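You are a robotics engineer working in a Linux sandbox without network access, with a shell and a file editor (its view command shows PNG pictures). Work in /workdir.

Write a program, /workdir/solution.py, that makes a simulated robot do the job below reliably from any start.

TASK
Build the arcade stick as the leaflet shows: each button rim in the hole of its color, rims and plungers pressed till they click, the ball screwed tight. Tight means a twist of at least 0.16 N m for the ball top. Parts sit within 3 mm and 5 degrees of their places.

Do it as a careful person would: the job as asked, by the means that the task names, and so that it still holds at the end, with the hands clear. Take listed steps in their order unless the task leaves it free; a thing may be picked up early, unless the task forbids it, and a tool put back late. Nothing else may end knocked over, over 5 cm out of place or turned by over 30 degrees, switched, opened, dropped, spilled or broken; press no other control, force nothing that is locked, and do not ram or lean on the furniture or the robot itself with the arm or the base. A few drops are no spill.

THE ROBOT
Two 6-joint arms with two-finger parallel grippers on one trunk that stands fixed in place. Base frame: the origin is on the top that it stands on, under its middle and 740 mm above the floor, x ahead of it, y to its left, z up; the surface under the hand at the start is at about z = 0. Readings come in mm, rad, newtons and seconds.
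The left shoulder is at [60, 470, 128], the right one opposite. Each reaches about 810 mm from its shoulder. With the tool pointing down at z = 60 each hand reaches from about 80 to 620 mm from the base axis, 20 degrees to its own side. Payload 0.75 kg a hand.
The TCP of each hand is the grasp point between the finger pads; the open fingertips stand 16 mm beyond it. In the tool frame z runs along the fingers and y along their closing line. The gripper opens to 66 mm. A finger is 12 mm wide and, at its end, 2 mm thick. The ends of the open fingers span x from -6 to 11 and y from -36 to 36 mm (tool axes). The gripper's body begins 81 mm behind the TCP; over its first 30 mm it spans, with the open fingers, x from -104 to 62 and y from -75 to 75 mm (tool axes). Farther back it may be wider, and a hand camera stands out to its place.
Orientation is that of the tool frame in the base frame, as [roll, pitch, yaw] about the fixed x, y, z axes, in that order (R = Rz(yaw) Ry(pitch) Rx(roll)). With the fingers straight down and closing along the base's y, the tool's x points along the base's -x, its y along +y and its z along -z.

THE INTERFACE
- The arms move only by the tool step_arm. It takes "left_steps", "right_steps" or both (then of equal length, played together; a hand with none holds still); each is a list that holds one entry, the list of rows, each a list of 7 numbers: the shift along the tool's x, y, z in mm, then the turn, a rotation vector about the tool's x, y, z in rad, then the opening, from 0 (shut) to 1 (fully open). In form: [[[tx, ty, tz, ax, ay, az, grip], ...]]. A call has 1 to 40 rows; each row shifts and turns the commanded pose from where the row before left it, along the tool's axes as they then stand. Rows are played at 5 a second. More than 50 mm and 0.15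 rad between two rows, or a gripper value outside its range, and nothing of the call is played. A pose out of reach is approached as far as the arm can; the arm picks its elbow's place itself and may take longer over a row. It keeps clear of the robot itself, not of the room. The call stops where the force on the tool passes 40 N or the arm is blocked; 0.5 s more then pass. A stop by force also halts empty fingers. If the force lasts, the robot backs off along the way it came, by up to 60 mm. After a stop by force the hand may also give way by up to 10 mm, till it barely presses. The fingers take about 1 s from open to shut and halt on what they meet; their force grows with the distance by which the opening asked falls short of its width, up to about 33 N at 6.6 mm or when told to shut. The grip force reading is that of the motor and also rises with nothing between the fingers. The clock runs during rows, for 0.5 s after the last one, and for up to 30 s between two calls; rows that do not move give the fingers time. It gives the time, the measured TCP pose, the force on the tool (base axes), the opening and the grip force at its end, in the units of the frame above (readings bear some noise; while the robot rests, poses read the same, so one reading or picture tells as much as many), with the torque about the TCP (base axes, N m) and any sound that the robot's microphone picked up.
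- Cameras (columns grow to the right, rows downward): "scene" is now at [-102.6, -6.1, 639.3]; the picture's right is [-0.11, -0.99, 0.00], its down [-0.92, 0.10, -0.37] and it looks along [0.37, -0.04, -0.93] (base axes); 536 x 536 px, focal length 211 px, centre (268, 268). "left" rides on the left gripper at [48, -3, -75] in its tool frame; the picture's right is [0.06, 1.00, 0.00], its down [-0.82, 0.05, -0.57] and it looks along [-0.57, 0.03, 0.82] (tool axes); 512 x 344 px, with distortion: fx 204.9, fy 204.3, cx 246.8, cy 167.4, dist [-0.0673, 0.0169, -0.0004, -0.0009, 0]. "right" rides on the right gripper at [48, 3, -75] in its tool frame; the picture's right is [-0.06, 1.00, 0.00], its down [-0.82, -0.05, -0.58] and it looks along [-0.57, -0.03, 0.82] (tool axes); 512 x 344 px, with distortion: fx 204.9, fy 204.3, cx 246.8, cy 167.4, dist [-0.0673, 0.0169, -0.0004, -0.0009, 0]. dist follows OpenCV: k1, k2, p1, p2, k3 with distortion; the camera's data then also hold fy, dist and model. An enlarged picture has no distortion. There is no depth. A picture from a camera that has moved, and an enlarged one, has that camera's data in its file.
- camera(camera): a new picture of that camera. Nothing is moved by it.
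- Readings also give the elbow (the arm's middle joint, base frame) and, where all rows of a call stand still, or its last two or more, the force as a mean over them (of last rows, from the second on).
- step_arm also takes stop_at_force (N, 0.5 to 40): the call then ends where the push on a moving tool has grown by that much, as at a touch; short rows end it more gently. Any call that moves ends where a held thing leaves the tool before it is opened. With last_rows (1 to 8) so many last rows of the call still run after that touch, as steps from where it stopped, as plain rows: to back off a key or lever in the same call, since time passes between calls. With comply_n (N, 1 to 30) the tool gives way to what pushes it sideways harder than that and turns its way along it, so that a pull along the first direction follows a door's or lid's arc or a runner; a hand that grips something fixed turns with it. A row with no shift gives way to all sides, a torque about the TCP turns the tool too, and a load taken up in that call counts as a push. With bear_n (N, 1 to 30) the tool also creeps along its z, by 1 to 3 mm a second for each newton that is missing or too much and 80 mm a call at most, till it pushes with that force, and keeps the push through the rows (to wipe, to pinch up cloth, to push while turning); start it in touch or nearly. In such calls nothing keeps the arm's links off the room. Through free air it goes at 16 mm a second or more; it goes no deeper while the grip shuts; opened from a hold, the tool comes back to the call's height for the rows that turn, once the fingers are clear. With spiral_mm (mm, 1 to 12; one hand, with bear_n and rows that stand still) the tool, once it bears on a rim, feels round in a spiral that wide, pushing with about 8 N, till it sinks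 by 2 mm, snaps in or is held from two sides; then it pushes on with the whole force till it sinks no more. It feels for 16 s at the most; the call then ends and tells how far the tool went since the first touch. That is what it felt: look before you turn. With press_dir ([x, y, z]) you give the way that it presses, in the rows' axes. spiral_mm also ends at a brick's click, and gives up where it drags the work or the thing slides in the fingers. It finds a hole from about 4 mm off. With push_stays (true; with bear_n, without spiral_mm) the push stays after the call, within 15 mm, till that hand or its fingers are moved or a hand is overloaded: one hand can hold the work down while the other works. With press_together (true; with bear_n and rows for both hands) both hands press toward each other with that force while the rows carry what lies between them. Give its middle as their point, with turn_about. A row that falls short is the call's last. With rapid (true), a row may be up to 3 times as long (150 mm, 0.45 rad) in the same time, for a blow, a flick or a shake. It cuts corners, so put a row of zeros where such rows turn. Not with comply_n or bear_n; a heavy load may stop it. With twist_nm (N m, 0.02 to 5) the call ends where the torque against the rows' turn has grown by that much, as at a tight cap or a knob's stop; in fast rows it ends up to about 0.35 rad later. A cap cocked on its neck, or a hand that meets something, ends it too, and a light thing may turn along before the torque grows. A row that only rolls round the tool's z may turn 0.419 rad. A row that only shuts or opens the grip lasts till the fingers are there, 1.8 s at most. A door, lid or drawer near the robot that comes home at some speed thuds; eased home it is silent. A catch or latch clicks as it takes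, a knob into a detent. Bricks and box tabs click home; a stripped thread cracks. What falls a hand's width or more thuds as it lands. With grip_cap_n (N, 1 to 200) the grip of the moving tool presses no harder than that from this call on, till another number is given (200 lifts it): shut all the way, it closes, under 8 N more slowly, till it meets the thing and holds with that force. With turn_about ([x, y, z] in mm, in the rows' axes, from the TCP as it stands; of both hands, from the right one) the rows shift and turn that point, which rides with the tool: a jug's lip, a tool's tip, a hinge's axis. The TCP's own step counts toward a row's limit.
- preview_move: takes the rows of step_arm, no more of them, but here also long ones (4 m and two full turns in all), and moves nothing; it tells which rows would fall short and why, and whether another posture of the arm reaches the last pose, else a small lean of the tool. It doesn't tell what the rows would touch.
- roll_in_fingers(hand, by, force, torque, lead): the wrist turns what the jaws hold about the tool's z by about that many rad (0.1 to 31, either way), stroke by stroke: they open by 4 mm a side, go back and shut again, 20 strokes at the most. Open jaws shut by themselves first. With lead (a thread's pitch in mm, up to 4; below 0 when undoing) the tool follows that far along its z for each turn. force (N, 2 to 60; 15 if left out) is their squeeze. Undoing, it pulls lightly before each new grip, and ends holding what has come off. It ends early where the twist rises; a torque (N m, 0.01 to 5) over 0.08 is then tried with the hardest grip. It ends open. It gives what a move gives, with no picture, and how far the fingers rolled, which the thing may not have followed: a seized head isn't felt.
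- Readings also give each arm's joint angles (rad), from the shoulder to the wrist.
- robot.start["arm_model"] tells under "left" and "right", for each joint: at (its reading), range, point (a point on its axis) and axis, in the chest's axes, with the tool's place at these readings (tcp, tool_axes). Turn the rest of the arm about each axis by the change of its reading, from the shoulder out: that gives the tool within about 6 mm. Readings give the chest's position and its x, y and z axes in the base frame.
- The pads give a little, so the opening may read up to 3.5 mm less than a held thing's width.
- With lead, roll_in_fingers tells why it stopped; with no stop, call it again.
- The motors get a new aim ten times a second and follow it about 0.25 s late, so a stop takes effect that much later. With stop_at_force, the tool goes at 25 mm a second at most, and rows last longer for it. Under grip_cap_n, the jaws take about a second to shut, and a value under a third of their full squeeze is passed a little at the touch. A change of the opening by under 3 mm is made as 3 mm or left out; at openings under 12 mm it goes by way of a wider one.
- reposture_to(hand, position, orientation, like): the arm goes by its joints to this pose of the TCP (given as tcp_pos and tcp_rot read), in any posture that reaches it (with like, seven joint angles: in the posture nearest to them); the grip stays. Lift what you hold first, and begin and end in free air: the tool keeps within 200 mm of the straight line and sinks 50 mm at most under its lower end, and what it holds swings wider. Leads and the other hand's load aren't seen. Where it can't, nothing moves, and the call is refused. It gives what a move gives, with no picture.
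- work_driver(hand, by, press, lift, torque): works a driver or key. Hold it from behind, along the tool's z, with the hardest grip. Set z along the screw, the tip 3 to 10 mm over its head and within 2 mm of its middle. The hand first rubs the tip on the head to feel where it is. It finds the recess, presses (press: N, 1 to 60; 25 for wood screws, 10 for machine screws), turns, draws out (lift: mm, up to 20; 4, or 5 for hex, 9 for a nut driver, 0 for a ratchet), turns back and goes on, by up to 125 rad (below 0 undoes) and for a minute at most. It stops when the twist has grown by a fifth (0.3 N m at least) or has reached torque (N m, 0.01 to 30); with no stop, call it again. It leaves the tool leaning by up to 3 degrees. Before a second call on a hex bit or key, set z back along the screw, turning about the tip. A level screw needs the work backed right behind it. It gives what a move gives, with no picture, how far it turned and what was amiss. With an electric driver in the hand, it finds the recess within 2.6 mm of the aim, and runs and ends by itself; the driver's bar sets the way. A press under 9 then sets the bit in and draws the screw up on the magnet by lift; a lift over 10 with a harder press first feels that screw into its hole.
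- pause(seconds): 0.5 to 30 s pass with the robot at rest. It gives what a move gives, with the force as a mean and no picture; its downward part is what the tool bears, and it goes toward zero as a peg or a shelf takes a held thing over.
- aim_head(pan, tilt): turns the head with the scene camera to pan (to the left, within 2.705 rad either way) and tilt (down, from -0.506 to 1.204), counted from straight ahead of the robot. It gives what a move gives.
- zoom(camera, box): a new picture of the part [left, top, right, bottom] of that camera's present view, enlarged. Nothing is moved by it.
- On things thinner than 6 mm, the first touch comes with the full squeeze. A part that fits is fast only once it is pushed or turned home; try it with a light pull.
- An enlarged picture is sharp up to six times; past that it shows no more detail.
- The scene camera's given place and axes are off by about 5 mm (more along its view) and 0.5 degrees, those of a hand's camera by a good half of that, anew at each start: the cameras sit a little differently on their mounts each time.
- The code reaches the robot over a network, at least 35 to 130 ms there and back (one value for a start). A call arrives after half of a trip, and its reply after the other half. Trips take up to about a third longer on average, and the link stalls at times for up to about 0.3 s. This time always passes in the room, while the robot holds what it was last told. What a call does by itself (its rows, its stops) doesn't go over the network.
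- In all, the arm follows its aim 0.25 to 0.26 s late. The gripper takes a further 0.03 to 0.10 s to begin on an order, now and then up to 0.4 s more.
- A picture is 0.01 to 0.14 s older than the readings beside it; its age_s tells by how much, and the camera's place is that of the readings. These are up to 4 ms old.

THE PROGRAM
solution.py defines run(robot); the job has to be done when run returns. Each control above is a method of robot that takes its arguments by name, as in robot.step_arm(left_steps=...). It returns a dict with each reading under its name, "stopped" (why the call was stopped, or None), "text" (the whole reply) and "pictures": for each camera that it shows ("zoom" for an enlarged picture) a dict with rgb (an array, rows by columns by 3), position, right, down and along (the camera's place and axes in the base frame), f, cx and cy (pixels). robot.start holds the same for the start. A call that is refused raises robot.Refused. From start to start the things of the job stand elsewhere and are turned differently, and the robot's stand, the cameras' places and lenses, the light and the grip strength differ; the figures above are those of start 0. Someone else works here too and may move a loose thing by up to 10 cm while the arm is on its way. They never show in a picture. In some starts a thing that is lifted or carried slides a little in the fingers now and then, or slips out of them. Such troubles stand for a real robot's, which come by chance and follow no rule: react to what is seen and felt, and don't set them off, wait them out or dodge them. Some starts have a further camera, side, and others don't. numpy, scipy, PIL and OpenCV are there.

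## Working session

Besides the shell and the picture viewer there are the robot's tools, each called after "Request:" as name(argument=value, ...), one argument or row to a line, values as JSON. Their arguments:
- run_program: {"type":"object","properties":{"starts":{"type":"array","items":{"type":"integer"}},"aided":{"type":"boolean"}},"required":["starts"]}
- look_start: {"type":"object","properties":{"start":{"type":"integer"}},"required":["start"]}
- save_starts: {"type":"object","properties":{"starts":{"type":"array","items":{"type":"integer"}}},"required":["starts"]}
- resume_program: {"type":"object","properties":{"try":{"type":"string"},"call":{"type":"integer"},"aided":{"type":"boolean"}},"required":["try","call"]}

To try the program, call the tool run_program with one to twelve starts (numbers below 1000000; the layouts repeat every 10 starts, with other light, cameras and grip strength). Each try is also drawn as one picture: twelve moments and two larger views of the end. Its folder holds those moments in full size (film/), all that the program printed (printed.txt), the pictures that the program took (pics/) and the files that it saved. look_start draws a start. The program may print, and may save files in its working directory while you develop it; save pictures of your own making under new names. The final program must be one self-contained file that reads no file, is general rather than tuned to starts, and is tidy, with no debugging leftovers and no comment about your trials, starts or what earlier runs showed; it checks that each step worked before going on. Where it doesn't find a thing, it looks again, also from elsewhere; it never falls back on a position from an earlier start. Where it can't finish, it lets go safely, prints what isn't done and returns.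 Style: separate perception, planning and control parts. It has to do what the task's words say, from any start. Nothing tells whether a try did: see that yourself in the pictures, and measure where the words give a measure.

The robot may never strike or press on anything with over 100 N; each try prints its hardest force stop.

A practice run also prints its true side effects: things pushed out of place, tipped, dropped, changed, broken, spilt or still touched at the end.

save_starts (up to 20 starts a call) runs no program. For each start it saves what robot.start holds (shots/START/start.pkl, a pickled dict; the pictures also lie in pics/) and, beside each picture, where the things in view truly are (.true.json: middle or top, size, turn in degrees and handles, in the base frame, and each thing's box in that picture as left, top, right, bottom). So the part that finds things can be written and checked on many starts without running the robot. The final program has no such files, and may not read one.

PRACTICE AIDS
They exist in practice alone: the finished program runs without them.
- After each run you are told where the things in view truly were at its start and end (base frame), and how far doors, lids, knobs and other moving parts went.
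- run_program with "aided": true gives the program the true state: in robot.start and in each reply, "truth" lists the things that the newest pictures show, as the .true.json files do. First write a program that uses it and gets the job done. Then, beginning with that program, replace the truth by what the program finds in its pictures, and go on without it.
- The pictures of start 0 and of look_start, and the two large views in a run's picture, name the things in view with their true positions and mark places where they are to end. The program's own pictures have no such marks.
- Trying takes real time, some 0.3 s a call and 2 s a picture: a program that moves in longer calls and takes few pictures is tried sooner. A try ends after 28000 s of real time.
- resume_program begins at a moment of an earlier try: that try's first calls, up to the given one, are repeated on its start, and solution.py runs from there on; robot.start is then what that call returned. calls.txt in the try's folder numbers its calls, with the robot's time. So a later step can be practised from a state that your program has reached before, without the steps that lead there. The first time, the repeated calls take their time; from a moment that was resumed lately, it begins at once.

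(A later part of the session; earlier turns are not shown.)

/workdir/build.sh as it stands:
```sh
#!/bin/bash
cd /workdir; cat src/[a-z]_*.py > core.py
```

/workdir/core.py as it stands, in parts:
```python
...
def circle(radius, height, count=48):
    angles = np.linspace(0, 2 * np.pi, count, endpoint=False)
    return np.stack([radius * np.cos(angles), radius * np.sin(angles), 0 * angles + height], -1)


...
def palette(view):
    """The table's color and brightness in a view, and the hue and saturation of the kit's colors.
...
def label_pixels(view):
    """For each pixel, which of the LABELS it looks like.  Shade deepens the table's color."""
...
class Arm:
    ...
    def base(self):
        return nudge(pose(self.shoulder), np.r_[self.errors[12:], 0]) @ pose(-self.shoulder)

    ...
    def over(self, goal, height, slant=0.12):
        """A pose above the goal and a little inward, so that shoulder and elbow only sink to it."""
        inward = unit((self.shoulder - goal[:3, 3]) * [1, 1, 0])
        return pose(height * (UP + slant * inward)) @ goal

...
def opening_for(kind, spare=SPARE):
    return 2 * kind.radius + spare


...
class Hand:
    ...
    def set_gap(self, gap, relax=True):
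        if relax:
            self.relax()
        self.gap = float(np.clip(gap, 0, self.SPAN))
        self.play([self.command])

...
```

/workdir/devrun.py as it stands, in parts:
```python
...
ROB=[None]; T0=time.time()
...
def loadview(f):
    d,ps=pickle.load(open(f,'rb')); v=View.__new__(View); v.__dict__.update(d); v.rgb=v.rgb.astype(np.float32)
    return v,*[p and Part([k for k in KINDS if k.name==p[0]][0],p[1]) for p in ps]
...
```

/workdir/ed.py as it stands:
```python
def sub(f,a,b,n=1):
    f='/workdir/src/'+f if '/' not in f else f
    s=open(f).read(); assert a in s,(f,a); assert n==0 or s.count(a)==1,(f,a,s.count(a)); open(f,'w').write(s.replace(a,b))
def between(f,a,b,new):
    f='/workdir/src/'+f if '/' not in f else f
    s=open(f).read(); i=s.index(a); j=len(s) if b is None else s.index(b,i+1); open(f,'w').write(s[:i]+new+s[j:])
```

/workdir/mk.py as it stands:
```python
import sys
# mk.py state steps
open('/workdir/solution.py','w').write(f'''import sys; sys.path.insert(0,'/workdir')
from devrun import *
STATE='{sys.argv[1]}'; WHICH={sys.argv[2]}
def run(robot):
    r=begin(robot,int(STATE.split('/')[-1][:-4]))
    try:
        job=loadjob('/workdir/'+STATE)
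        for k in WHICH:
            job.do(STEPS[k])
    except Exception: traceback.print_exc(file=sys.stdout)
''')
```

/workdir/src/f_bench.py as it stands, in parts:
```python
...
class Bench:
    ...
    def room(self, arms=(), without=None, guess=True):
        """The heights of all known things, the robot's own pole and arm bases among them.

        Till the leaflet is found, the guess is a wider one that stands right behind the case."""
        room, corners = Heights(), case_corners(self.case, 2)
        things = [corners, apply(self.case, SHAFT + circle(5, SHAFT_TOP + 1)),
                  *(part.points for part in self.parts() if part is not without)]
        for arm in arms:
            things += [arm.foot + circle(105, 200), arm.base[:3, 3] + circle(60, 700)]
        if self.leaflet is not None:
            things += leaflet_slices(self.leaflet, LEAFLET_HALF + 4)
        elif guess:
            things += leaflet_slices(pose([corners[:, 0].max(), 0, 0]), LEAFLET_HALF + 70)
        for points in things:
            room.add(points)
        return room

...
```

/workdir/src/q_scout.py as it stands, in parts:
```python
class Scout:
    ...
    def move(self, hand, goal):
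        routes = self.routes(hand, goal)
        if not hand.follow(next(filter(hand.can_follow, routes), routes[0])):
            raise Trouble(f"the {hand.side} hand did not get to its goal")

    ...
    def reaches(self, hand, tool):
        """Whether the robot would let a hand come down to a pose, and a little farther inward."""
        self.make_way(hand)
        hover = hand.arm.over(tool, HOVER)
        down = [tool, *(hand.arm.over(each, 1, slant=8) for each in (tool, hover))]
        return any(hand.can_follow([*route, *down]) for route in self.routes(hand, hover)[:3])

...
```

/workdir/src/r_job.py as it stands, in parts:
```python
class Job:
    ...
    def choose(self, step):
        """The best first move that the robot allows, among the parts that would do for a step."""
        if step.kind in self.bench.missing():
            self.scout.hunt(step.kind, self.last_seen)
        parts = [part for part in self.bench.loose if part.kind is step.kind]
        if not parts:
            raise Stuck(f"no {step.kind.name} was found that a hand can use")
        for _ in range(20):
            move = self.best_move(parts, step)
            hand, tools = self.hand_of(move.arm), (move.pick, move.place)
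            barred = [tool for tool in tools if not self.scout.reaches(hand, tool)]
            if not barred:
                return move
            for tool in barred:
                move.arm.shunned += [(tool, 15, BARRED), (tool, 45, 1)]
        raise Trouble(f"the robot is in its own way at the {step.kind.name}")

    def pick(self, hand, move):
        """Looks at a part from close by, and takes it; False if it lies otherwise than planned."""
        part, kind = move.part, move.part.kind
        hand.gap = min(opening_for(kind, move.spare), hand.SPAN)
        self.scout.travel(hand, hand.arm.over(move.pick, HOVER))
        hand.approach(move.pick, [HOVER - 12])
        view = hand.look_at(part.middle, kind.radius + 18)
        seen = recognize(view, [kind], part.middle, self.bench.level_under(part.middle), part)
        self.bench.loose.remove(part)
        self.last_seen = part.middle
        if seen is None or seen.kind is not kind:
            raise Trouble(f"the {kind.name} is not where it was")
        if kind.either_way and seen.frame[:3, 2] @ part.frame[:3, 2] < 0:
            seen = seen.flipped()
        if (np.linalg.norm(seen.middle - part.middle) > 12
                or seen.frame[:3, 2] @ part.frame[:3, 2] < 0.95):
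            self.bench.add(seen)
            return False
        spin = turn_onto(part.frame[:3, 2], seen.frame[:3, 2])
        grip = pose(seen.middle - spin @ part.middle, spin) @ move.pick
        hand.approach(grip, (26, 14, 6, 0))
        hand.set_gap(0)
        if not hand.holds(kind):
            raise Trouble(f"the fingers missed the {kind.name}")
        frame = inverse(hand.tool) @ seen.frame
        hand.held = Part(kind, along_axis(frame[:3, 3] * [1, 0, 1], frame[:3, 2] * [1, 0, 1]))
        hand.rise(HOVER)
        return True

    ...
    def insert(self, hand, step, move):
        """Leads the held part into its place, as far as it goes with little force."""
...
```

View /workdir/runs/033_start120/film.png

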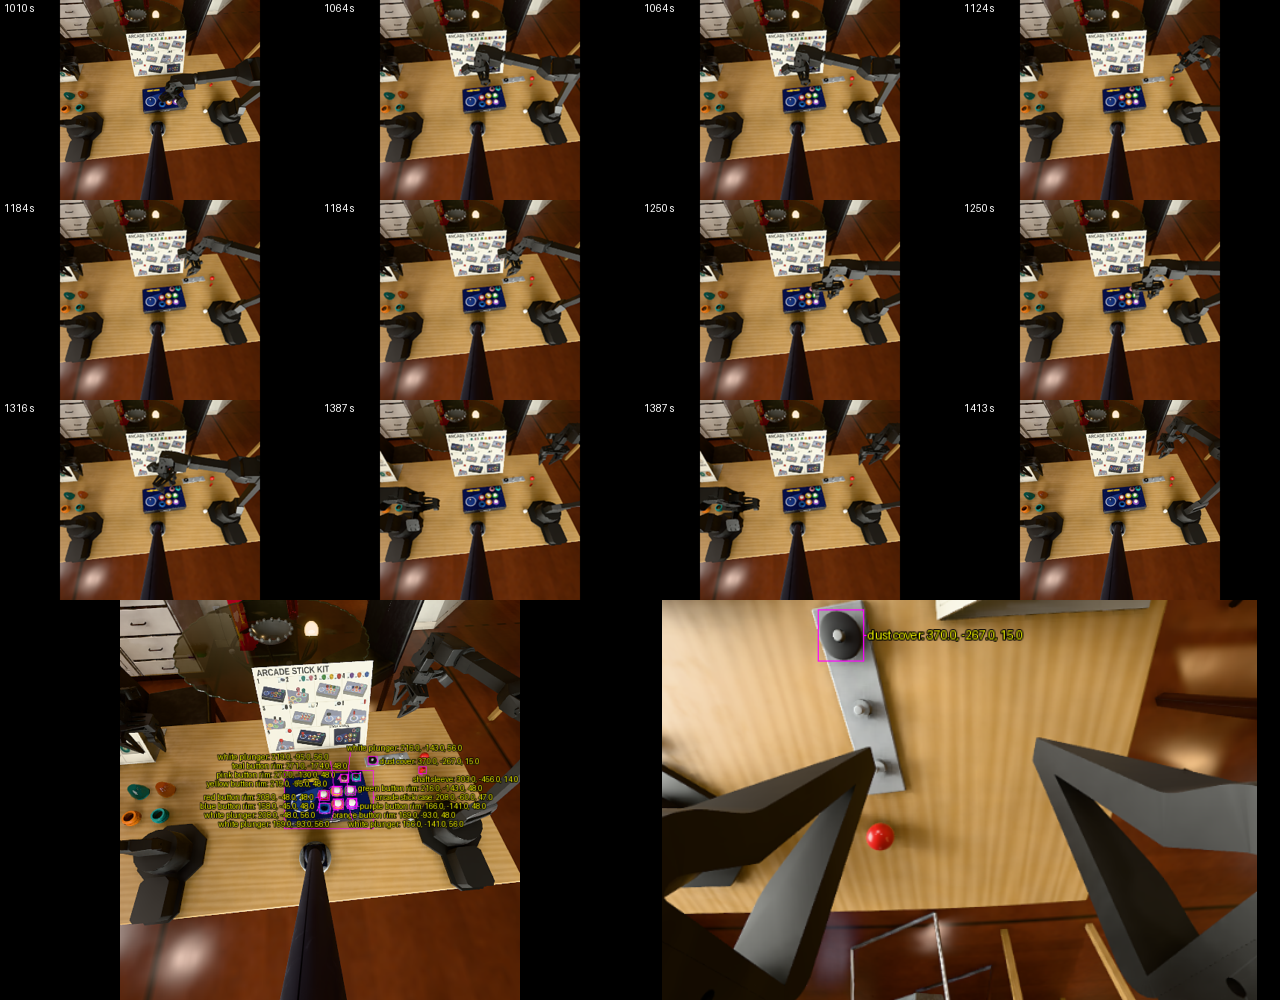

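```bash
cd /workdir && cat > /tmp/e5.py <<'EOF'
import sys; sys.path.insert(0,'/workdir')
from ed import *
sub('f_bench.py','''            things += [arm.foot + circle(105, 200), arm.base[:3, 3] + circle(60, 700)]
''','''            things += [arm.foot + circle(108, 85), arm.foot + circle(66, 200),
                       arm.base[:3, 3] + circle(60, 700)]
''')
sub('q_scout.py','hand.arm.over(each, 1, slant=8)','hand.arm.over(each, 1, slant=4)')
sub('r_job.py','''            barred = [tool''','''            hand.set_gap(opening_for(step.kind, move.spare), relax=False)
            barred = [tool''')
sub('r_job.py','''        hand.gap = min(opening_for(kind, move.spare), hand.SPAN)
''','')
EOF
python3 /tmp/e5.py && ./build.sh && python3 mk.py runs/030_start120/st/840.pkl "[15]"
```

```text
(no output)
```

Request:
resume_program(
  try="030_start120",
  call=840,
)

```text
start 120: the program ran to its end; ended at 1066 s after 49 calls; force stops 0; side effects: none; picture: runs/036_start120/film.png
truly, at the start (base frame, mm): arcade stick case middle [208.0, -60.0, 47.0], turned -89.0 degrees; dust cover middle [370.0, -267.0, 15.0], turned -86.0 degrees; shaft sleeve middle [303.0, -456.0, 14.0], turned -64.0 degrees; red button rim middle [253.0, 264.0, 12.0], turned -81.0 degrees; yellow button rim middle [11.0, 285.0, 12.0], turned 122.0 degrees; green button rim middle [316.0, 261.0, 12.0], turned -148.0 degrees; blue button rim middle [327.0, 137.0, 12.0], turned -165.0 degrees; orange button rim middle [491.0, 220.0, 12.0], turned 63.0 degrees; purple button rim middle [70.0, 165.0, 12.0], turned -130.0 degrees; pink button rim middle [414.0, -49.0, 12.0], turned 152.0 degrees; teal button rim middle [401.0, 266.0, 12.0], turned 40.0 degrees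; white plunger middle [55.0, -240.0, 11.0], turned -169.0 degrees; white plunger middle [402.0, -175.0, 11.0], turned -86.0 degrees; white plunger middle [6.0, -124.0, 11.0], turned -115.0 degrees; white plunger middle [257.0, -325.0, 11.0], turned 109.0 degrees; white plunger middle [433.0, -456.0, 11.0], turned 101.0 degrees
truly, at the end (base frame, mm): arcade stick case middle [208.0, -60.0, 47.0], turned -89.0 degrees; dust cover middle [370.0, -267.0, 15.0], turned -86.0 degrees; shaft sleeve middle [303.0, -456.0, 14.0], turned -64.0 degrees; yellow button rim middle [219.0, -95.0, 48.0], turned -10.0 degrees; green button rim middle [216.0, -143.0, 48.0], turned -55.0 degrees; blue button rim middle [158.0, -45.0, 48.0], turned -134.0 degrees; orange button rim middle [169.0, -93.0, 48.0], turned 17.0 degrees; purple button rim middle [166.0, -141.0, 48.0], turned 163.0 degrees; pink button rim middle [270.0, -130.0, 48.0], turned 166.0 degrees; teal button rim middle [271.0, -174.0, 48.0], turned 98.0 degrees; white plunger middle [166.0, -141.0, 56.0], turned -55.0 degrees; white plunger middle [169.0, -93.0, 56.0], turned -118.0 degrees; white plunger middle [219.0, -95.0, 56.0], turned 136.0 degrees; white plunger middle [216.0, -143.0, 56.0], turned 165.0 degrees; white plunger middle [158.0, -45.0, 56.0], turned 76.0 degrees; small black plunger middle [271.0, -174.0, 56.0], turned -77.0 degrees
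```

```bash
cd /workdir && python3 summ.py 036; grep -E "^==|SAVED" runs/036_start120/out.txt | cut -c1-220; python3 t_rec2.py 030
```

```text
===== 036_start120 done 0
== [843] t=1014/4 white plunger in the blue rim from [  87.4 -342.8   12.9] [0. 0. 1.] arm 1 final cost 2.8 pick z [-0.1, -0.37, -0.92] place z [-0.38, 0.0, -0.92]
SAVED white plunger in the blue rim at call 889
350
113 117 old sleeve 0.89 [ 404.9 -437.     2.6] [ 1. -0. -0.] new sleeve 0.90 [ 403.8 -436.3    8.3] [ 1. -0.  0.]
113 187 old yellow rim 0.38 [265.7 245.8  15.5] [-0.6  0.7  0.3] new yellow rim 0.96 [264.5 240.7  11.8] [0. 0. 1.]
114 81 old orange rim 0.44 [ 89.8 319.   14. ] [-0.  -1.   0.1] new red rim 0.77 [ 67.8 320.6  11.3] [0. 0. 1.]
117 78 old red rim 0.39 [171.  242.2  19.3] [-0.1 -1.   0.2] new red rim 0.31 [170.  244.1  15.4] [-0.6  0.8  0.2]
121 66 old white plunger 0.88 [ 275.4 -383.6   12.2] [0. 0. 1.] new white plunger 0.33 [ 275.5 -403.8   10.5] [-0. -1.  0.]
```

```bash
cd /workdir && cat > t_v.py <<'EOF'
import sys
from devrun import *
class Fake: start=None; Refused=Exception
ROB[0]=Fake()
import glob
PAL=np.array([[0,200,200],[255,150,200],[0,200,0],[255,255,0],[255,0,0],[150,0,200],[255,128,0],[0,0,255],[255,255,255],[150,110,70],[0,0,0],[90,90,90]],np.uint8)
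ims=[]
for a in sys.argv[1:]:
    d,n=a.split(':'); f=glob.glob(f'runs/*{d}/v/v{int(n):04d}_*.pkl')[0]
    v,p,g=loadview(f); print(f,v.rgb.shape,np.round(palette(v)[2]['yellow'],1),palette(v)[1])
    ims.append(np.vstack([cv2.resize(x[:,:,::-1],(450,300)) for x in (v.rgb.astype(np.uint8),PAL[label_pixels(v)])]))
cv2.imwrite('a.png',np.hstack(ims))
EOF
python3 t_v.py 030_start121:66 030_start114:81 030_start113:117
```

```text
runs/030_start121/v/v0066_id_white.pkl (346, 512, 3) [49.1  0.8] 0.6156863
runs/030_start114/v/v0081_id_orange.pkl (346, 512, 3) [43.   0.8] 0.654902
runs/030_start113/v/v0117_id_red.pkl (346, 512, 3) [47.9  0.8] 0.75686276
```

View /workdir/a.png

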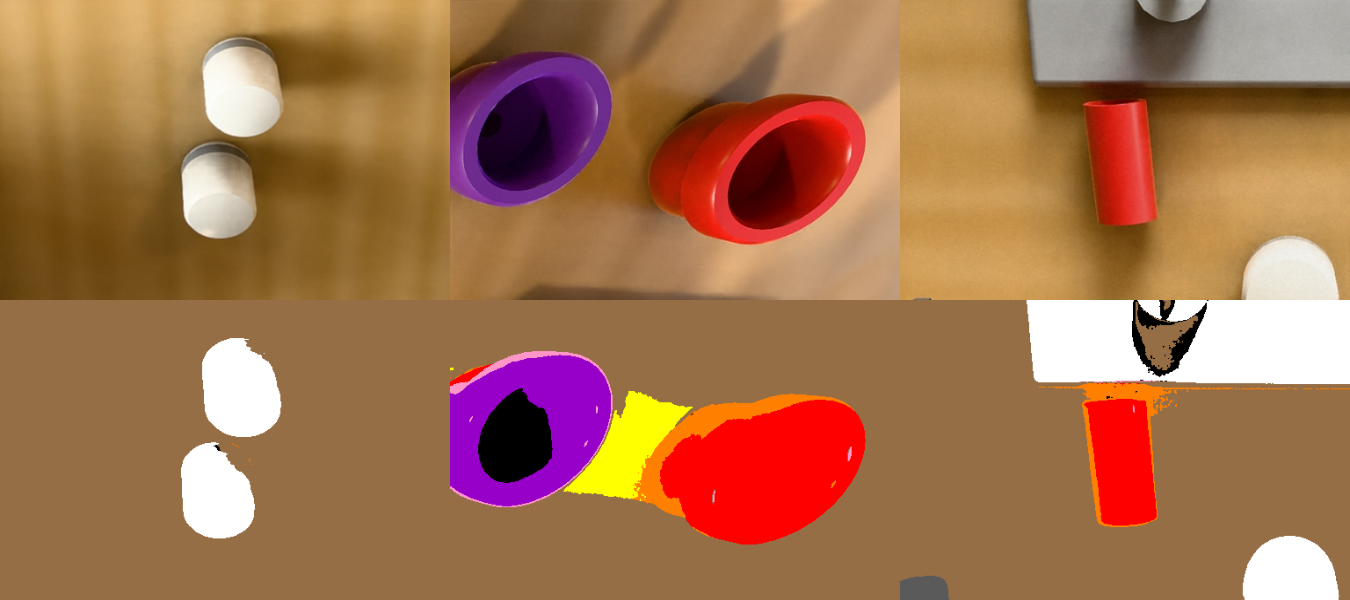

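```bash
cd /workdir && ./build.sh && cp core.py solution.py && cp core.py old/core_037.py
```

```text
(no output)
```

Request:
run_program(
  starts=[123,124,125,126,127,128,129,130,131,132],
)

```text
start 123: the program ran to its end; ended at 3493 s after 3568 calls; force stops 1, the hardest at 40 N; side effects: none; picture: runs/037_start123/film.png
truly, at the start (base frame, mm): arcade stick case middle [183.0, -55.0, 47.0], turned -83.0 degrees; dust cover middle [385.0, -288.0, 15.0], turned -93.0 degrees; shaft sleeve middle [419.0, -432.0, 7.0], turned 91.0 degrees; red button rim middle [332.0, 137.0, 12.0], turned 157.0 degrees; yellow button rim middle [269.0, 244.0, 12.0], turned -54.0 degrees; green button rim middle [194.0, 243.0, 12.0], turned 173.0 degrees; blue button rim middle [119.0, 190.0, 12.0], turned -152.0 degrees; orange button rim middle [296.0, 428.0, 12.0], turned 82.0 degrees; purple button rim middle [267.0, 325.0, 12.0], turned -32.0 degrees; pink button rim middle [419.0, 220.0, 12.0], turned 168.0 degrees; teal button rim middle [336.0, 59.0, 12.0], turned -83.0 degrees; white plunger middle [218.0, -336.0, 11.0], turned 119.0 degrees; white plunger middle [253.0, -285.0, 11.0], turned 75.0 degrees; white plunger middle [322.0, -258.0, 11.0], turned 79.0 degrees; white plunger middle [452.0, -392.0, 11.0], turned 30.0 degrees; white plunger middle [333.0, -78.0, 11.0], turned -93.0 degrees
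truly, at the end (base frame, mm): arcade stick case middle [183.0, -53.0, 47.0], turned -83.0 degrees; dust cover middle [152.0, 36.0, 54.0], turned 150.0 degrees; shaft sleeve middle [152.0, 36.0, 69.0], turned -171.0 degrees; red button rim middle [181.0, -41.0, 48.0], turned 170.0 degrees; yellow button rim middle [197.0, -87.0, 48.0], turned 20.0 degrees; green button rim middle [199.0, -135.0, 48.0], turned 99.0 degrees; blue button rim middle [131.0, -43.0, 48.0], turned -122.0 degrees; orange button rim middle [147.0, -89.0, 48.0], turned 126.0 degrees; purple button rim middle [149.0, -137.0, 48.0], turned -170.0 degrees; pink button rim middle [251.0, -117.0, 48.0], turned -170.0 degrees; teal button rim middle [256.0, -161.0, 48.0], turned -83.0 degrees; white plunger middle [147.0, -89.0, 56.0], turned 75.0 degrees; white plunger middle [181.0, -41.0, 56.0], turned 105.0 degrees; white plunger middle [199.0, -135.0, 56.0], turned 103.0 degrees; white plunger middle [197.0, -87.0, 56.0], turned 91.0 degrees; white plunger middle [149.0, -137.0, 56.0], turned -78.0 degrees
teal rim in its hole: done
pink rim in its hole: done
green rim in its hole: the green rim did not click
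green rim in its hole: done
yellow rim in its hole: done
red rim in its hole: done
purple rim in its hole: done
orange rim in its hole: done
blue rim in its hole: done
black plunger in the teal rim: done
black plunger in the pink rim: done
white plunger in the green rim: done
white plunger in the yellow rim: done
white plunger in the red rim: done
white plunger in the purple rim: done
white plunger in the orange rim: done
white plunger in the blue rim: done
dust cover on the shaft: done
sleeve on the shaft: done
ball on the shaft: the fingers missed the ball
ball on the shaft: the ball does not get tight
ball on the shaft: the ball does not get tight
ball on the shaft: the fingers missed the ball
ball on the shaft: the fingers missed the ball
ball on the shaft: done

start 124: the program ran to its end; ended at 1620 s after 1296 calls; force stops 0; side effects: none; picture: runs/037_start124/film.png
truly, at the start (base frame, mm): arcade stick case middle [255.0, -50.0, 47.0], turned -90.0 degrees; dust cover middle [367.0, -284.0, 15.0], turned -87.0 degrees; shaft sleeve middle [424.0, -156.0, 14.0], turned -61.0 degrees; red button rim middle [64.0, 322.0, 12.0], turned 175.0 degrees; yellow button rim middle [219.0, 239.0, 12.0], turned -109.0 degrees; green button rim middle [258.0, 164.0, 12.0], turned -162.0 degrees; blue button rim middle [217.0, 316.0, 12.0], turned -125.0 degrees; orange button rim middle [328.0, 249.0, 12.0], turned 76.0 degrees; purple button rim middle [129.0, 316.0, 12.0], turned 69.0 degrees; pink button rim middle [26.0, 220.0, 12.0], turned -73.0 degrees; teal button rim middle [137.0, 249.0, 12.0], turned -86.0 degrees; white plunger middle [36.0, -164.0, 11.0], turned 46.0 degrees; white plunger middle [300.0, -264.0, 11.0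], turned -1.0 degrees; white plunger middle [265.0, -329.0, 11.0], turned -63.0 degrees; white plunger middle [102.0, -237.0, 11.0], turned 28.0 degrees; white plunger middle [377.0, -208.0, 11.0], turned 122.0 degrees
truly, at the end (base frame, mm): arcade stick case middle [254.0, -50.0, 47.0], turned -90.0 degrees; dust cover middle [234.0, 42.0, 54.0], turned 45.0 degrees; shaft sleeve middle [234.0, 42.0, 69.0], turned -13.0 degrees; red button rim middle [254.0, -38.0, 48.0], turned -49.0 degrees; yellow button rim middle [264.0, -86.0, 48.0], turned -168.0 degrees; green button rim middle [261.0, -134.0, 48.0], turned -81.0 degrees; blue button rim middle [204.0, -35.0, 48.0], turned -60.0 degrees; orange button rim middle [214.0, -83.0, 48.0], turned -2.0 degrees; purple button rim middle [211.0, -131.0, 48.0], turned -60.0 degrees; pink button rim middle [315.0, -122.0, 48.0], turned 46.0 degrees; teal button rim middle [315.0, -166.0, 48.0], turned 9.0 degrees; white plunger middle [204.0, -35.0, 56.0], turned 32.0 degrees; white plunger middle [264.0, -86.0, 56.0], turned 14.0 degrees; white plunger middle [211.0, -131.0, 56.0], turned -33.0 degrees; white plunger middle [214.0, -83.0, 56.0], turned 13.0 degrees; white plunger middle [261.0, -134.0, 56.0], turned 137.0 degrees
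teal rim in its hole: done
pink rim in its hole: done
green rim in its hole: done
yellow rim in its hole: done
red rim in its hole: done
purple rim in its hole: the fingers missed the purple rim
purple rim in its hole: done
orange rim in its hole: done
blue rim in its hole: done
black plunger in the teal rim: done
black plunger in the pink rim: done
white plunger in the green rim: done
white plunger in the yellow rim: done
white plunger in the red rim: done
white plunger in the purple rim: done
white plunger in the orange rim: done
white plunger in the blue rim: done
dust cover on the shaft: done
sleeve on the shaft: done
ball on the shaft: done

start 125: the program ran to its end; ended at 1484 s after 1217 calls; force stops 0; side effects: none; picture: runs/037_start125/film.png
truly, at the start (base frame, mm): arcade stick case middle [325.0, -8.0, 47.0], turned -91.0 degrees; dust cover middle [398.0, -237.0, 15.0], turned -90.0 degrees; shaft sleeve middle [347.0, -268.0, 14.0], turned 177.0 degrees; red button rim middle [184.0, 3.0, 12.0], turned -44.0 degrees; yellow button rim middle [104.0, 202.0, 12.0], turned -166.0 degrees; green button rim middle [369.0, 240.0, 12.0], turned 55.0 degrees; blue button rim middle [214.0, 410.0, 12.0], turned 84.0 degrees; orange button rim middle [459.0, 293.0, 12.0], turned -37.0 degrees; purple button rim middle [451.0, 421.0, 12.0], turned -123.0 degrees; pink button rim middle [231.0, 317.0, 12.0], turned 85.0 degrees; teal button rim middle [164.0, 184.0, 12.0], turned 156.0 degrees; white plunger middle [340.0, -455.0, 11.0], turned 5.0 degrees; white plunger middle [542.0, -276.0, 11.0], turned 47.0 degrees; white plunger middle [78.0, -51.0, 11.0], turned -15.0 degrees; white plunger middle [245.0, -240.0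, 11.0], turned 35.0 degrees; white plunger middle [411.0, -471.0, 11.0], turned -126.0 degrees
truly, at the end (base frame, mm): arcade stick case middle [326.0, -8.0, 47.0], turned -91.0 degrees; dust cover middle [308.0, 84.0, 54.0], turned -90.0 degrees; shaft sleeve middle [308.0, 85.0, 69.0], turned -120.0 degrees; red button rim middle [326.0, 4.0, 48.0], turned 47.0 degrees; yellow button rim middle [335.0, -44.0, 48.0], turned 132.0 degrees; green button rim middle [330.0, -92.0, 48.0], turned 130.0 degrees; blue button rim middle [276.0, 10.0, 48.0], turned 160.0 degrees; orange button rim middle [285.0, -39.0, 48.0], turned -98.0 degrees; purple button rim middle [280.0, -86.0, 48.0], turned -51.0 degrees; white plunger middle [335.0, -44.0, 56.0], turned -81.0 degrees; white plunger middle [280.0, -86.0, 56.0], turned 78.0 degrees; white plunger middle [276.0, 10.0, 56.0], turned -46.0 degrees; white plunger middle [326.0, 4.0, 56.0], turned 73.0 degrees; white plunger middle [330.0, -92.0, 56.0], turned -67.0 degrees; white plunger middle [285.0, -39.0, 56.0], turned 164.0 degrees; ball top middle [308.0, 85.0, 100.0], turned 10.0 degrees
teal rim in its hole: done
pink rim in its hole: done
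green rim in its hole: done
yellow rim in its hole: done
red rim in its hole: done
purple rim in its hole: done
orange rim in its hole: done
blue rim in its hole: done
black plunger in the teal rim: done
black plunger in the pink rim: done
white plunger in the green rim: done
white plunger in the yellow rim: done
white plunger in the red rim: done
white plunger in the purple rim: done
white plunger in the orange rim: done
white plunger in the blue rim: done
dust cover on the shaft: done
sleeve on the shaft: done
ball on the shaft: done

start 126: the program ran to its end; ended at 1525 s after 1288 calls; force stops 0; side effects: none; picture: runs/037_start126/film.png
truly, at the start (base frame, mm): arcade stick case middle [341.0, 9.0, 47.0], turned -1.0 degrees; dust cover middle [420.0, -244.0, 15.0], turned -98.0 degrees; shaft sleeve middle [299.0, -402.0, 14.0], turned -11.0 degrees; red button rim middle [461.0, 273.0, 12.0], turned -141.0 degrees; yellow button rim middle [251.0, 161.0, 12.0], turned 136.0 degrees; green button rim middle [427.0, 146.0, 12.0], turned 74.0 degrees; blue button rim middle [238.0, 299.0, 12.0], turned 63.0 degrees; orange button rim middle [477.0, 390.0, 12.0], turned -19.0 degrees; purple button rim middle [154.0, 237.0, 12.0], turned 87.0 degrees; pink button rim middle [302.0, 275.0, 12.0], turned -131.0 degrees; teal button rim middle [174.0, 326.0, 12.0], turned 125.0 degrees; white plunger middle [277.0, -172.0, 11.0], turned -54.0 degrees; white plunger middle [589.0, -363.0, 11.0], turned -162.0 degrees; white plunger middle [134.0, -117.0, 11.0], turned 176.0 degrees; white plunger middle [220.0, -256.0, 11.0], turned -161.0 degrees; white plunger middle [143.0, 56.0, 11.0], turned -179.0 degrees
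truly, at the end (base frame, mm): arcade stick case middle [340.0, 8.0, 47.0], turned -1.0 degrees; dust cover middle [248.0, -11.0, 54.0], turned 37.0 degrees; red button rim middle [328.0, 8.0, 48.0], turned -33.0 degrees; yellow button rim middle [376.0, 18.0, 48.0], turned 93.0 degrees; green button rim middle [424.0, 13.0, 48.0], turned 105.0 degrees; blue button rim middle [324.0, -42.0, 48.0], turned -13.0 degrees; orange button rim middle [372.0, -32.0, 48.0], turned -93.0 degrees; purple button rim middle [420.0, -37.0, 48.0], turned -167.0 degrees; pink button rim middle [413.0, 67.0, 48.0], turned -25.0 degrees; white plunger middle [328.0, 8.0, 56.0], turned -143.0 degrees; white plunger middle [324.0, -42.0, 56.0], turned -121.0 degrees; white plunger middle [420.0, -37.0, 56.0], turned 74.0 degrees; white plunger middle [376.0, 18.0, 56.0], turned -116.0 degrees; white plunger middle [424.0, 13.0, 56.0], turned -141.0 degrees; white plunger middle [372.0, -32.0, 56.0], turned -84.0 degrees; ball top middle [248.0, -11.0, 100.0], turned 132.0 degrees
teal rim in its hole: done
pink rim in its hole: done
green rim in its hole: done
yellow rim in its hole: done
red rim in its hole: done
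purple rim in its hole: done
orange rim in its hole: done
blue rim in its hole: done
black plunger in the teal rim: done
black plunger in the pink rim: the hand was stopped on its way down
black plunger in the pink rim: done
white plunger in the green rim: done
white plunger in the yellow rim: done
white plunger in the red rim: done
white plunger in the purple rim: done
white plunger in the orange rim: done
white plunger in the blue rim: done
dust cover on the shaft: done
sleeve on the shaft: done
ball on the shaft: done

start 127: the program ran to its end; ended at 1492 s after 1254 calls; force stops 0; side effects: none; picture: runs/037_start127/film.png
truly, at the start (base frame, mm): arcade stick case middle [280.0, 0.0, 47.0], turned -97.0 degrees; dust cover middle [432.0, -224.0, 15.0], turned -99.0 degrees; shaft sleeve middle [525.0, -288.0, 14.0], turned 21.0 degrees; red button rim middle [154.0, 226.0, 12.0], turned -145.0 degrees; yellow button rim middle [426.0, 266.0, 12.0], turned 106.0 degrees; green button rim middle [264.0, 286.0, 12.0], turned 37.0 degrees; blue button rim middle [366.0, 247.0, 12.0], turned -67.0 degrees; orange button rim middle [406.0, 408.0, 12.0], turned 101.0 degrees; purple button rim middle [554.0, 268.0, 12.0], turned 74.0 degrees; pink button rim middle [429.0, -18.0, 12.0], turned -63.0 degrees; teal button rim middle [456.0, 166.0, 12.0], turned -89.0 degrees; white plunger middle [87.0, -105.0, 11.0], turned 1.0 degrees; white plunger middle [157.0, -242.0, 11.0], turned -80.0 degrees; white plunger middle [130.0, -80.0, 11.0], turned 168.0 degrees; white plunger middle [307.0, -227.0, 11.0], turned -131.0 degrees; white plunger middle [275.0, -351.0, 11.0], turned -81.0 degrees
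truly, at the end (base frame, mm): arcade stick case middle [281.0, 1.0, 47.0], turned -98.0 degrees; dust cover middle [274.0, 95.0, 54.0], turned 51.0 degrees; shaft sleeve middle [273.0, 95.0, 69.0], turned 55.0 degrees; red button rim middle [283.0, 13.0, 48.0], turned -68.0 degrees; yellow button rim middle [286.0, -36.0, 48.0], turned 46.0 degrees; green button rim middle [276.0, -83.0, 48.0], turned 129.0 degrees; blue button rim middle [234.0, 24.0, 48.0], turned -100.0 degrees; orange button rim middle [237.0, -25.0, 48.0], turned 179.0 degrees; purple button rim middle [227.0, -72.0, 48.0], turned 28.0 degrees; pink button rim middle [331.0, -78.0, 48.0], turned -50.0 degrees; teal button rim middle [325.0, -122.0, 48.0], turned -105.0 degrees; white plunger middle [234.0, 24.0, 56.0], turned -16.0 degrees; white plunger middle [227.0, -72.0, 56.0], turned -82.0 degrees; white plunger middle [237.0, -25.0, 56.0], turned 119.0 degrees; white plunger middle [283.0, 13.0, 56.0], turned 150.0 degrees; white plunger middle [276.0, -83.0, 56.0], turned -50.0 degrees
teal rim in its hole: done
pink rim in its hole: done
green rim in its hole: done
yellow rim in its hole: done
red rim in its hole: done
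purple rim in its hole: done
orange rim in its hole: done
blue rim in its hole: done
black plunger in the teal rim: done
black plunger in the pink rim: done
white plunger in the green rim: done
white plunger in the yellow rim: done
white plunger in the red rim: done
white plunger in the purple rim: done
white plunger in the orange rim: done
white plunger in the blue rim: done
dust cover on the shaft: done
sleeve on the shaft: done
ball on the shaft: done

start 128: the program ran to its end; ended at 1717 s after 1361 calls; force stops 0; side effects: none; picture: runs/037_start128/film.png
truly, at the start (base frame, mm): arcade stick case middle [312.0, -10.0, 47.0], turned 87.0 degrees; dust cover middle [459.0, -180.0, 15.0], turned -92.0 degrees; red button rim middle [470.0, 196.0, 12.0], turned -3.0 degrees; yellow button rim middle [132.0, 20.0, 12.0], turned -59.0 degrees; green button rim middle [164.0, 278.0, 12.0], turned -8.0 degrees; blue button rim middle [392.0, 380.0, 12.0], turned 130.0 degrees; orange button rim middle [263.0, 410.0, 12.0], turned 166.0 degrees; purple button rim middle [312.0, 285.0, 12.0], turned 113.0 degrees; pink button rim middle [241.0, 232.0, 12.0], turned -158.0 degrees; teal button rim middle [311.0, 208.0, 12.0], turned 16.0 degrees; white plunger middle [264.0, -244.0, 11.0], turned -18.0 degrees; white plunger middle [525.0, -349.0, 11.0], turned 126.0 degrees; white plunger middle [454.0, 96.0, 11.0], turned -8.0 degrees; small black plunger middle [261.0, -361.0, 9.0], turned -70.0 degrees; ball top middle [367.0, -374.0, 16.0], turned 100.0 degrees; peg block middle [458.0, -248.0, 11.0], turned -92.0 degrees
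truly, at the end (base frame, mm): arcade stick case middle [312.0, -10.0, 47.0], turned 87.0 degrees; dust cover middle [328.0, -103.0, 54.0], turned -46.0 degrees; red button rim middle [312.0, -22.0, 48.0], turned -34.0 degrees; yellow button rim middle [304.0, 26.0, 48.0], turned 3.0 degrees; green button rim middle [310.0, 74.0, 48.0], turned -7.0 degrees; blue button rim middle [361.0, -28.0, 48.0], turned 40.0 degrees; orange button rim middle [354.0, 20.0, 48.0], turned 28.0 degrees; purple button rim middle [360.0, 68.0, 48.0], turned -86.0 degrees; pink button rim middle [255.0, 65.0, 48.0], turned -159.0 degrees; teal button rim middle [257.0, 109.0, 48.0], turned 1.0 degrees; white plunger middle [304.0, 26.0, 56.0], turned 44.0 degrees; white plunger middle [361.0, -28.0, 56.0], turned -172.0 degrees; white plunger middle [312.0, -22.0, 56.0], turned -14.0 degrees; white plunger middle [310.0, 74.0, 56.0], turned -23.0 degrees; ball top middle [328.0, -103.0, 100.0], turned -16.0 degrees; orange bottle hood middle [360.0, 600.0, 24.0], turned -90.0 degrees
Looking around: the case was moved
teal rim in its hole: done
pink rim in its hole: done
green rim in its hole: done
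yellow rim in its hole: done
red rim in its hole: done
purple rim in its hole: done
orange rim in its hole: done
blue rim in its hole: done
black plunger in the teal rim: done
black plunger in the pink rim: the black plunger has tipped in the fingers
black plunger in the pink rim: done
white plunger in the green rim: done
white plunger in the yellow rim: done
white plunger in the red rim: done
white plunger in the purple rim: done
white plunger in the orange rim: done
white plunger in the blue rim: done
dust cover on the shaft: done
sleeve on the shaft: done
ball on the shaft: done

start 129: the program ran to its end; ended at 1536 s after 1316 calls; force stops 0; side effects: none; picture: runs/037_start129/film.png
truly, at the start (base frame, mm): arcade stick case middle [289.0, 3.0, 47.0], turned -95.0 degrees; dust cover middle [418.0, -226.0, 15.0], turned -86.0 degrees; shaft sleeve middle [375.0, -432.0, 14.0], turned -16.0 degrees; red button rim middle [443.0, 26.0, 12.0], turned 119.0 degrees; yellow button rim middle [152.0, 322.0, 12.0], turned -125.0 degrees; green button rim middle [231.0, 250.0, 12.0], turned 89.0 degrees; blue button rim middle [89.0, 168.0, 12.0], turned 101.0 degrees; orange button rim middle [343.0, 313.0, 12.0], turned 6.0 degrees; purple button rim middle [157.0, 211.0, 12.0], turned -79.0 degrees; pink button rim middle [485.0, 397.0, 12.0], turned 4.0 degrees; teal button rim middle [424.0, -48.0, 12.0], turned 0.0 degrees; white plunger middle [266.0, -409.0, 11.0], turned 142.0 degrees; white plunger middle [475.0, -150.0, 11.0], turned 28.0 degrees; white plunger middle [57.0, -112.0, 11.0], turned -78.0 degrees; white plunger middle [427.0, -158.0, 11.0], turned 149.0 degrees; white plunger middle [348.0, -208.0, 11.0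], turned 172.0 degrees
truly, at the end (base frame, mm): arcade stick case middle [288.0, 3.0, 47.0], turned -95.0 degrees; dust cover middle [276.0, 96.0, 54.0], turned 45.0 degrees; shaft sleeve middle [277.0, 96.0, 69.0], turned -108.0 degrees; red button rim middle [289.0, 15.0, 48.0], turned 88.0 degrees; yellow button rim middle [295.0, -33.0, 48.0], turned 117.0 degrees; green button rim middle [287.0, -81.0, 48.0], turned 177.0 degrees; blue button rim middle [240.0, 24.0, 48.0], turned 148.0 degrees; orange button rim middle [246.0, -25.0, 48.0], turned -40.0 degrees; purple button rim middle [237.0, -72.0, 48.0], turned 58.0 degrees; pink button rim middle [342.0, -74.0, 48.0], turned 33.0 degrees; teal button rim middle [338.0, -118.0, 48.0], turned 16.0 degrees; white plunger middle [237.0, -72.0, 56.0], turned 56.0 degrees; ball top middle [277.0, 97.0, 100.0], turned 5.0 degrees; orange bottle hood middle [360.0, 600.0, 24.0], turned -90.0 degrees; teal bottle collar middle [255.0, 600.0, 10.0], turned -90.0 degrees; peg block middle [424.0, -294.0, 11.0], turned -87.0 degrees
teal rim in its hole: done
pink rim in its hole: done
green rim in its hole: done
yellow rim in its hole: done
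red rim in its hole: done
purple rim in its hole: done
orange rim in its hole: done
blue rim in its hole: done
black plunger in the teal rim: done
black plunger in the pink rim: done
white plunger in the green rim: done
white plunger in the yellow rim: done
white plunger in the red rim: done
white plunger in the purple rim: done
white plunger in the orange rim: done
white plunger in the blue rim: done
dust cover on the shaft: done
sleeve on the shaft: done
ball on the shaft: done

start 130: the program ran to its end; ended at 1603 s after 1293 calls; force stops 0; side effects: none; picture: runs/037_start130/film.png
truly, at the start (base frame, mm): arcade stick case middle [208.0, -60.0, 47.0], turned -89.0 degrees; dust cover middle [370.0, -267.0, 15.0], turned -86.0 degrees; red button rim middle [253.0, 263.0, 12.0], turned -81.0 degrees; yellow button rim middle [11.0, 285.0, 12.0], turned 122.0 degrees; green button rim middle [316.0, 261.0, 12.0], turned -148.0 degrees; blue button rim middle [327.0, 137.0, 12.0], turned -165.0 degrees; orange button rim middle [491.0, 220.0, 12.0], turned 63.0 degrees; purple button rim middle [71.0, 165.0, 12.0], turned -130.0 degrees; pink button rim middle [414.0, -49.0, 12.0], turned 152.0 degrees; teal button rim middle [401.0, 266.0, 12.0], turned 40.0 degrees; white plunger middle [402.0, -175.0, 11.0], turned -86.0 degrees; white plunger middle [433.0, -456.0, 11.0], turned 101.0 degrees; small black plunger middle [474.0, -406.0, 9.0], turned -50.0 degrees; ball top middle [365.0, -485.0, 16.0], turned -78.0 degrees; peg block middle [375.0, -335.0, 11.0], turned -86.0 degrees; leaflet middle [554.0, -50.0, 133.0], turned -90.0 degrees
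truly, at the end (base frame, mm): arcade stick case middle [208.0, -59.0, 47.0], turned -89.0 degrees; dust cover middle [185.0, 33.0, 54.0], turned 46.0 degrees; shaft sleeve middle [187.0, 33.0, 69.0], turned -144.0 degrees; red button rim middle [208.0, -47.0, 48.0], turned -142.0 degrees; green button rim middle [216.0, -142.0, 48.0], turned -57.0 degrees; blue button rim middle [158.0, -44.0, 48.0], turned -146.0 degrees; pink button rim middle [270.0, -129.0, 48.0], turned 171.0 degrees; teal button rim middle [271.0, -173.0, 48.0], turned 93.0 degrees; white plunger middle [166.0, -139.0, 56.0], turned -46.0 degrees; white plunger middle [208.0, -47.0, 56.0], turned 134.0 degrees; white plunger middle [158.0, -44.0, 56.0], turned 74.0 degrees; ball top middle [186.0, 33.0, 100.0], turned 167.0 degrees; orange bottle hood middle [310.0, 550.0, 24.0], turned -90.0 degrees; peg block middle [375.0, -335.0, 11.0], turned -86.0 degrees; teal bottle hood middle [310.0, 650.0, 24.0], turned -90.0 degrees; teal bottle collar middle [205.0, 550.0, 10.0], turned -90.0 degrees
teal rim in its hole: done
pink rim in its hole: done
green rim in its hole: done
yellow rim in its hole: done
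red rim in its hole: done
purple rim in its hole: done
orange rim in its hole: the orange rim is not where it was
orange rim in its hole: done
blue rim in its hole: done
black plunger in the teal rim: done
black plunger in the pink rim: done
white plunger in the green rim: done
white plunger in the yellow rim: done
white plunger in the red rim: done
white plunger in the purple rim: done
white plunger in the orange rim: done
white plunger in the blue rim: done
dust cover on the shaft: done
sleeve on the shaft: done
ball on the shaft: done

start 131: the program ran to its end; ended at 1405 s after 1222 calls; force stops 0; side effects: none; picture: runs/037_start131/film.png
truly, at the start (base frame, mm): arcade stick case middle [266.0, 38.0, 47.0], turned -153.0 degrees; dust cover middle [382.0, -157.0, 15.0], turned -90.0 degrees; shaft sleeve middle [122.0, -137.0, 14.0], turned -7.0 degrees; red button rim middle [39.0, 306.0, 12.0], turned 122.0 degrees; yellow button rim middle [317.0, 407.0, 12.0], turned 5.0 degrees; green button rim middle [325.0, 347.0, 12.0], turned -160.0 degrees; blue button rim middle [205.0, 245.0, 12.0], turned 155.0 degrees; orange button rim middle [247.0, 339.0, 12.0], turned 71.0 degrees; purple button rim middle [128.0, 263.0, 12.0], turned -92.0 degrees; pink button rim middle [165.0, 361.0, 12.0], turned 72.0 degrees; teal button rim middle [285.0, 254.0, 12.0], turned 3.0 degrees; white plunger middle [445.0, -376.0, 11.0], turned 60.0 degrees; white plunger middle [584.0, -210.0, 11.0], turned 163.0 degrees; white plunger middle [289.0, -296.0, 11.0], turned 146.0 degrees; white plunger middle [263.0, -388.0, 11.0], turned 166.0 degrees; white plunger middle [467.0, -197.0, 11.0], turned -44.0 degrees
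truly, at the end (base frame, mm): arcade stick case middle [267.0, 38.0, 47.0], turned -153.0 degrees; dust cover middle [341.0, 96.0, 54.0], turned 62.0 degrees; red button rim middle [278.0, 43.0, 48.0], turned -150.0 degrees; yellow button rim middle [239.0, 13.0, 48.0], turned 63.0 degrees; green button rim middle [195.0, -5.0, 48.0], turned 125.0 degrees; blue button rim middle [259.0, 90.0, 48.0], turned 139.0 degrees; orange button rim middle [221.0, 59.0, 48.0], turned 40.0 degrees; purple button rim middle [176.0, 41.0, 48.0], turned -108.0 degrees; pink button rim middle [230.0, -48.0, 48.0], turned -169.0 degrees; teal button rim middle [190.0, -68.0, 48.0], turned 76.0 degrees; white plunger middle [176.0, 41.0, 56.0], turned 16.0 degrees; white plunger middle [259.0, 90.0, 56.0], turned -151.0 degrees; white plunger middle [278.0, 43.0, 56.0], turned 132.0 degrees; white plunger middle [195.0, -5.0, 56.0], turned -153.0 degrees; white plunger middle [221.0, 59.0, 56.0], turned -47.0 degrees; white plunger middle [239.0, 13.0, 56.0], turned -4.0 degrees
teal rim in its hole: done
pink rim in its hole: done
green rim in its hole: done
yellow rim in its hole: done
red rim in its hole: done
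purple rim in its hole: done
orange rim in its hole: done
blue rim in its hole: done
black plunger in the teal rim: done
black plunger in the pink rim: done
white plunger in the green rim: done
white plunger in the yellow rim: done
white plunger in the red rim: done
white plunger in the purple rim: done
white plunger in the orange rim: done
white plunger in the blue rim: done
dust cover on the shaft: done
sleeve on the shaft: done
ball on the shaft: done

start 132: the program ran to its end; ended at 1503 s after 1282 calls; force stops 0; side effects: none; picture: runs/037_start132/film.png
truly, at the start (base frame, mm): arcade stick case middle [286.0, 12.0, 47.0], turned -92.0 degrees; dust cover middle [459.0, -138.0, 15.0], turned -93.0 degrees; shaft sleeve middle [166.0, -385.0, 14.0], turned -162.0 degrees; red button rim middle [373.0, 288.0, 12.0], turned 66.0 degrees; yellow button rim middle [407.0, 209.0, 12.0], turned -19.0 degrees; green button rim middle [375.0, 467.0, 12.0], turned 33.0 degrees; blue button rim middle [307.0, 270.0, 12.0], turned 63.0 degrees; orange button rim middle [435.0, 44.0, 12.0], turned 56.0 degrees; purple button rim middle [148.0, 284.0, 12.0], turned -35.0 degrees; pink button rim middle [248.0, 231.0, 12.0], turned 70.0 degrees; teal button rim middle [432.0, 143.0, 12.0], turned -161.0 degrees; white plunger middle [142.0, 38.0, 11.0], turned 139.0 degrees; white plunger middle [306.0, -279.0, 11.0], turned 179.0 degrees; white plunger middle [359.0, -454.0, 11.0], turned 9.0 degrees; white plunger middle [524.0, -304.0, 11.0], turned -149.0 degrees; white plunger middle [85.0, -155.0, 11.0], turned -38.0 degrees
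truly, at the end (base frame, mm): arcade stick case middle [285.0, 12.0, 47.0], turned -92.0 degrees; dust cover middle [269.0, 105.0, 54.0], turned -101.0 degrees; shaft sleeve middle [269.0, 104.0, 69.0], turned 69.0 degrees; red button rim middle [286.0, 24.0, 48.0], turned 143.0 degrees; yellow button rim middle [294.0, -24.0, 48.0], turned -78.0 degrees; green button rim middle [289.0, -72.0, 48.0], turned 124.0 degrees; blue button rim middle [236.0, 30.0, 48.0], turned 33.0 degrees; orange button rim middle [244.0, -19.0, 48.0], turned 21.0 degrees; purple button rim middle [239.0, -66.0, 48.0], turned 103.0 degrees; pink button rim middle [343.0, -62.0, 48.0], turned 11.0 degrees; teal button rim middle [341.0, -106.0, 48.0], turned -157.0 degrees; white plunger middle [286.0, 24.0, 56.0], turned 148.0 degrees; white plunger middle [294.0, -24.0, 56.0], turned 107.0 degrees; white plunger middle [239.0, -66.0, 56.0], turned 73.0 degrees; white plunger middle [236.0, 30.0, 56.0], turned -101.0 degrees; white plunger middle [244.0, -19.0, 56.0], turned -53.0 degrees
teal rim in its hole: done
pink rim in its hole: done
green rim in its hole: the green rim is not where it was
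green rim in its hole: done
yellow rim in its hole: done
red rim in its hole: done
purple rim in its hole: done
orange rim in its hole: done
blue rim in its hole: done
black plunger in the teal rim: done
black plunger in the pink rim: done
white plunger in the green rim: done
white plunger in the yellow rim: done
white plunger in the red rim: done
white plunger in the purple rim: done
white plunger in the orange rim: done
white plunger in the blue rim: done
dust cover on the shaft: the fingers missed the dust cover
dust cover on the shaft: done
sleeve on the shaft: done
ball on the shaft: done
```

```bash
cd /workdir; ls runs/037_start123; ls runs/037_start123/pics | wc -l; ls runs/037_start123/pics | tail -5; ls runs/037_start123/film; awk '{print $1,$2,$4}' runs/037_start123/calls.txt | sed -n '1050,1250p' | awk '{printf "%s:%s ", $1, substr($3,1,4)}'
```

```text
calls.txt
film
film.png
pics
printed.txt
solution.py
802
968_zoom.png
969_zoom.json
969_zoom.png
985_zoom.json
985_zoom.png
00_0s.png
01_82s.png
02_165s.png
03_338s.png
04_640s.png
05_881s.png
06_1205s.png
07_1643s.png
08_2240s.png
09_2613s.png
10_3049s.png
11_3493s.png
1050:zoom 1051:step 1052:step 1053:step 1054:step 1055:step 1056:step 1057:step 1058:step 1059:step 1060:step 1061:step 1062:step 1063:step 1064:step 1065:step 1066:step 1067:step 1068:zoom 1069:step 1070:prev 1071:prev 1072:prev 1073:step 1074:step 1075:zoom 1076:step 1077:step 1078:step 1079:step 1080:step 1081:step 1082:step 1083:prev 1084:step 1085:zoom 1086:step 1087:step 1088:step 1089:step 1090:step 1091:step 1092:step 1093:step 1094:step 1095:step 1096:step 1097:step 1098:prev 1099:prev 1100:prev 1101:step 1102:step 1103:zoom 1104:step 1105:step 1106:step 1107:step 1108:step 1109:step 1110:step 1111:prev 1112:step 1113:step 1114:zoom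 1115:zoom 1116:step 1117:step 1118:zoom 1119:zoom 1120:step 1121:step 1122:step 1123:step 1124:step 1125:step 1126:step 1127:step 1128:step 1129:step 1130:step 1131:step 1132:step 1133:step 1134:step 1135:zoom 1136:step 1137:prev 1138:prev 1139:prev 1140:prev 1141:step 1142:prev 1143:prev 1144:prev 1145:prev 1146:step 1147:prev 1148:prev 1149:prev 1150:prev 1151:step 1152:prev 1153:prev 1154:prev 1155:prev 1156:step 1157:prev 1158:prev 1159:prev 1160:step 1161:step 1162:zoom 1163:step 1164:step 1165:step 1166:step 1167:step 1168:step 1169:step 1170:prev 1171:step 1172:zoom 1173:step 1174:step 1175:step 1176:step 1177:step 1178:step 1179:step 1180:step 1181:step 1182:step 1183:step 1184:step 1185:prev 1186:prev 1187:prev 1188:step 1189:step 1190:zoom 1191:step 1192:step 1193:step 1194:step 1195:step 1196:step 1197:step 1198:prev 1199:step 1200:step 1201:zoom 1202:zoom 1203:step 1204:step 1205:zoom 1206:zoom 1207:step 1208:step 1209:step 1210:step 1211:step 1212:step 1213:step 1214:step 1215:step 1216:step 1217:step 1218:step 1219:zoom 1220:step 1221:step 1222:step 1223:step 1224:step 1225:step 1226:step 1227:step 1228:step 1229:step 1230:zoom 1231:step 1232:step 1233:step 1234:step 1235:step 1236:step 1237:step 1238:step 1239:step 1240:step 1241:zoom 1242:step 1243:step 1244:step 1245:step 1246:step 1247:step 1248:step 1249:step 1250:step 
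```

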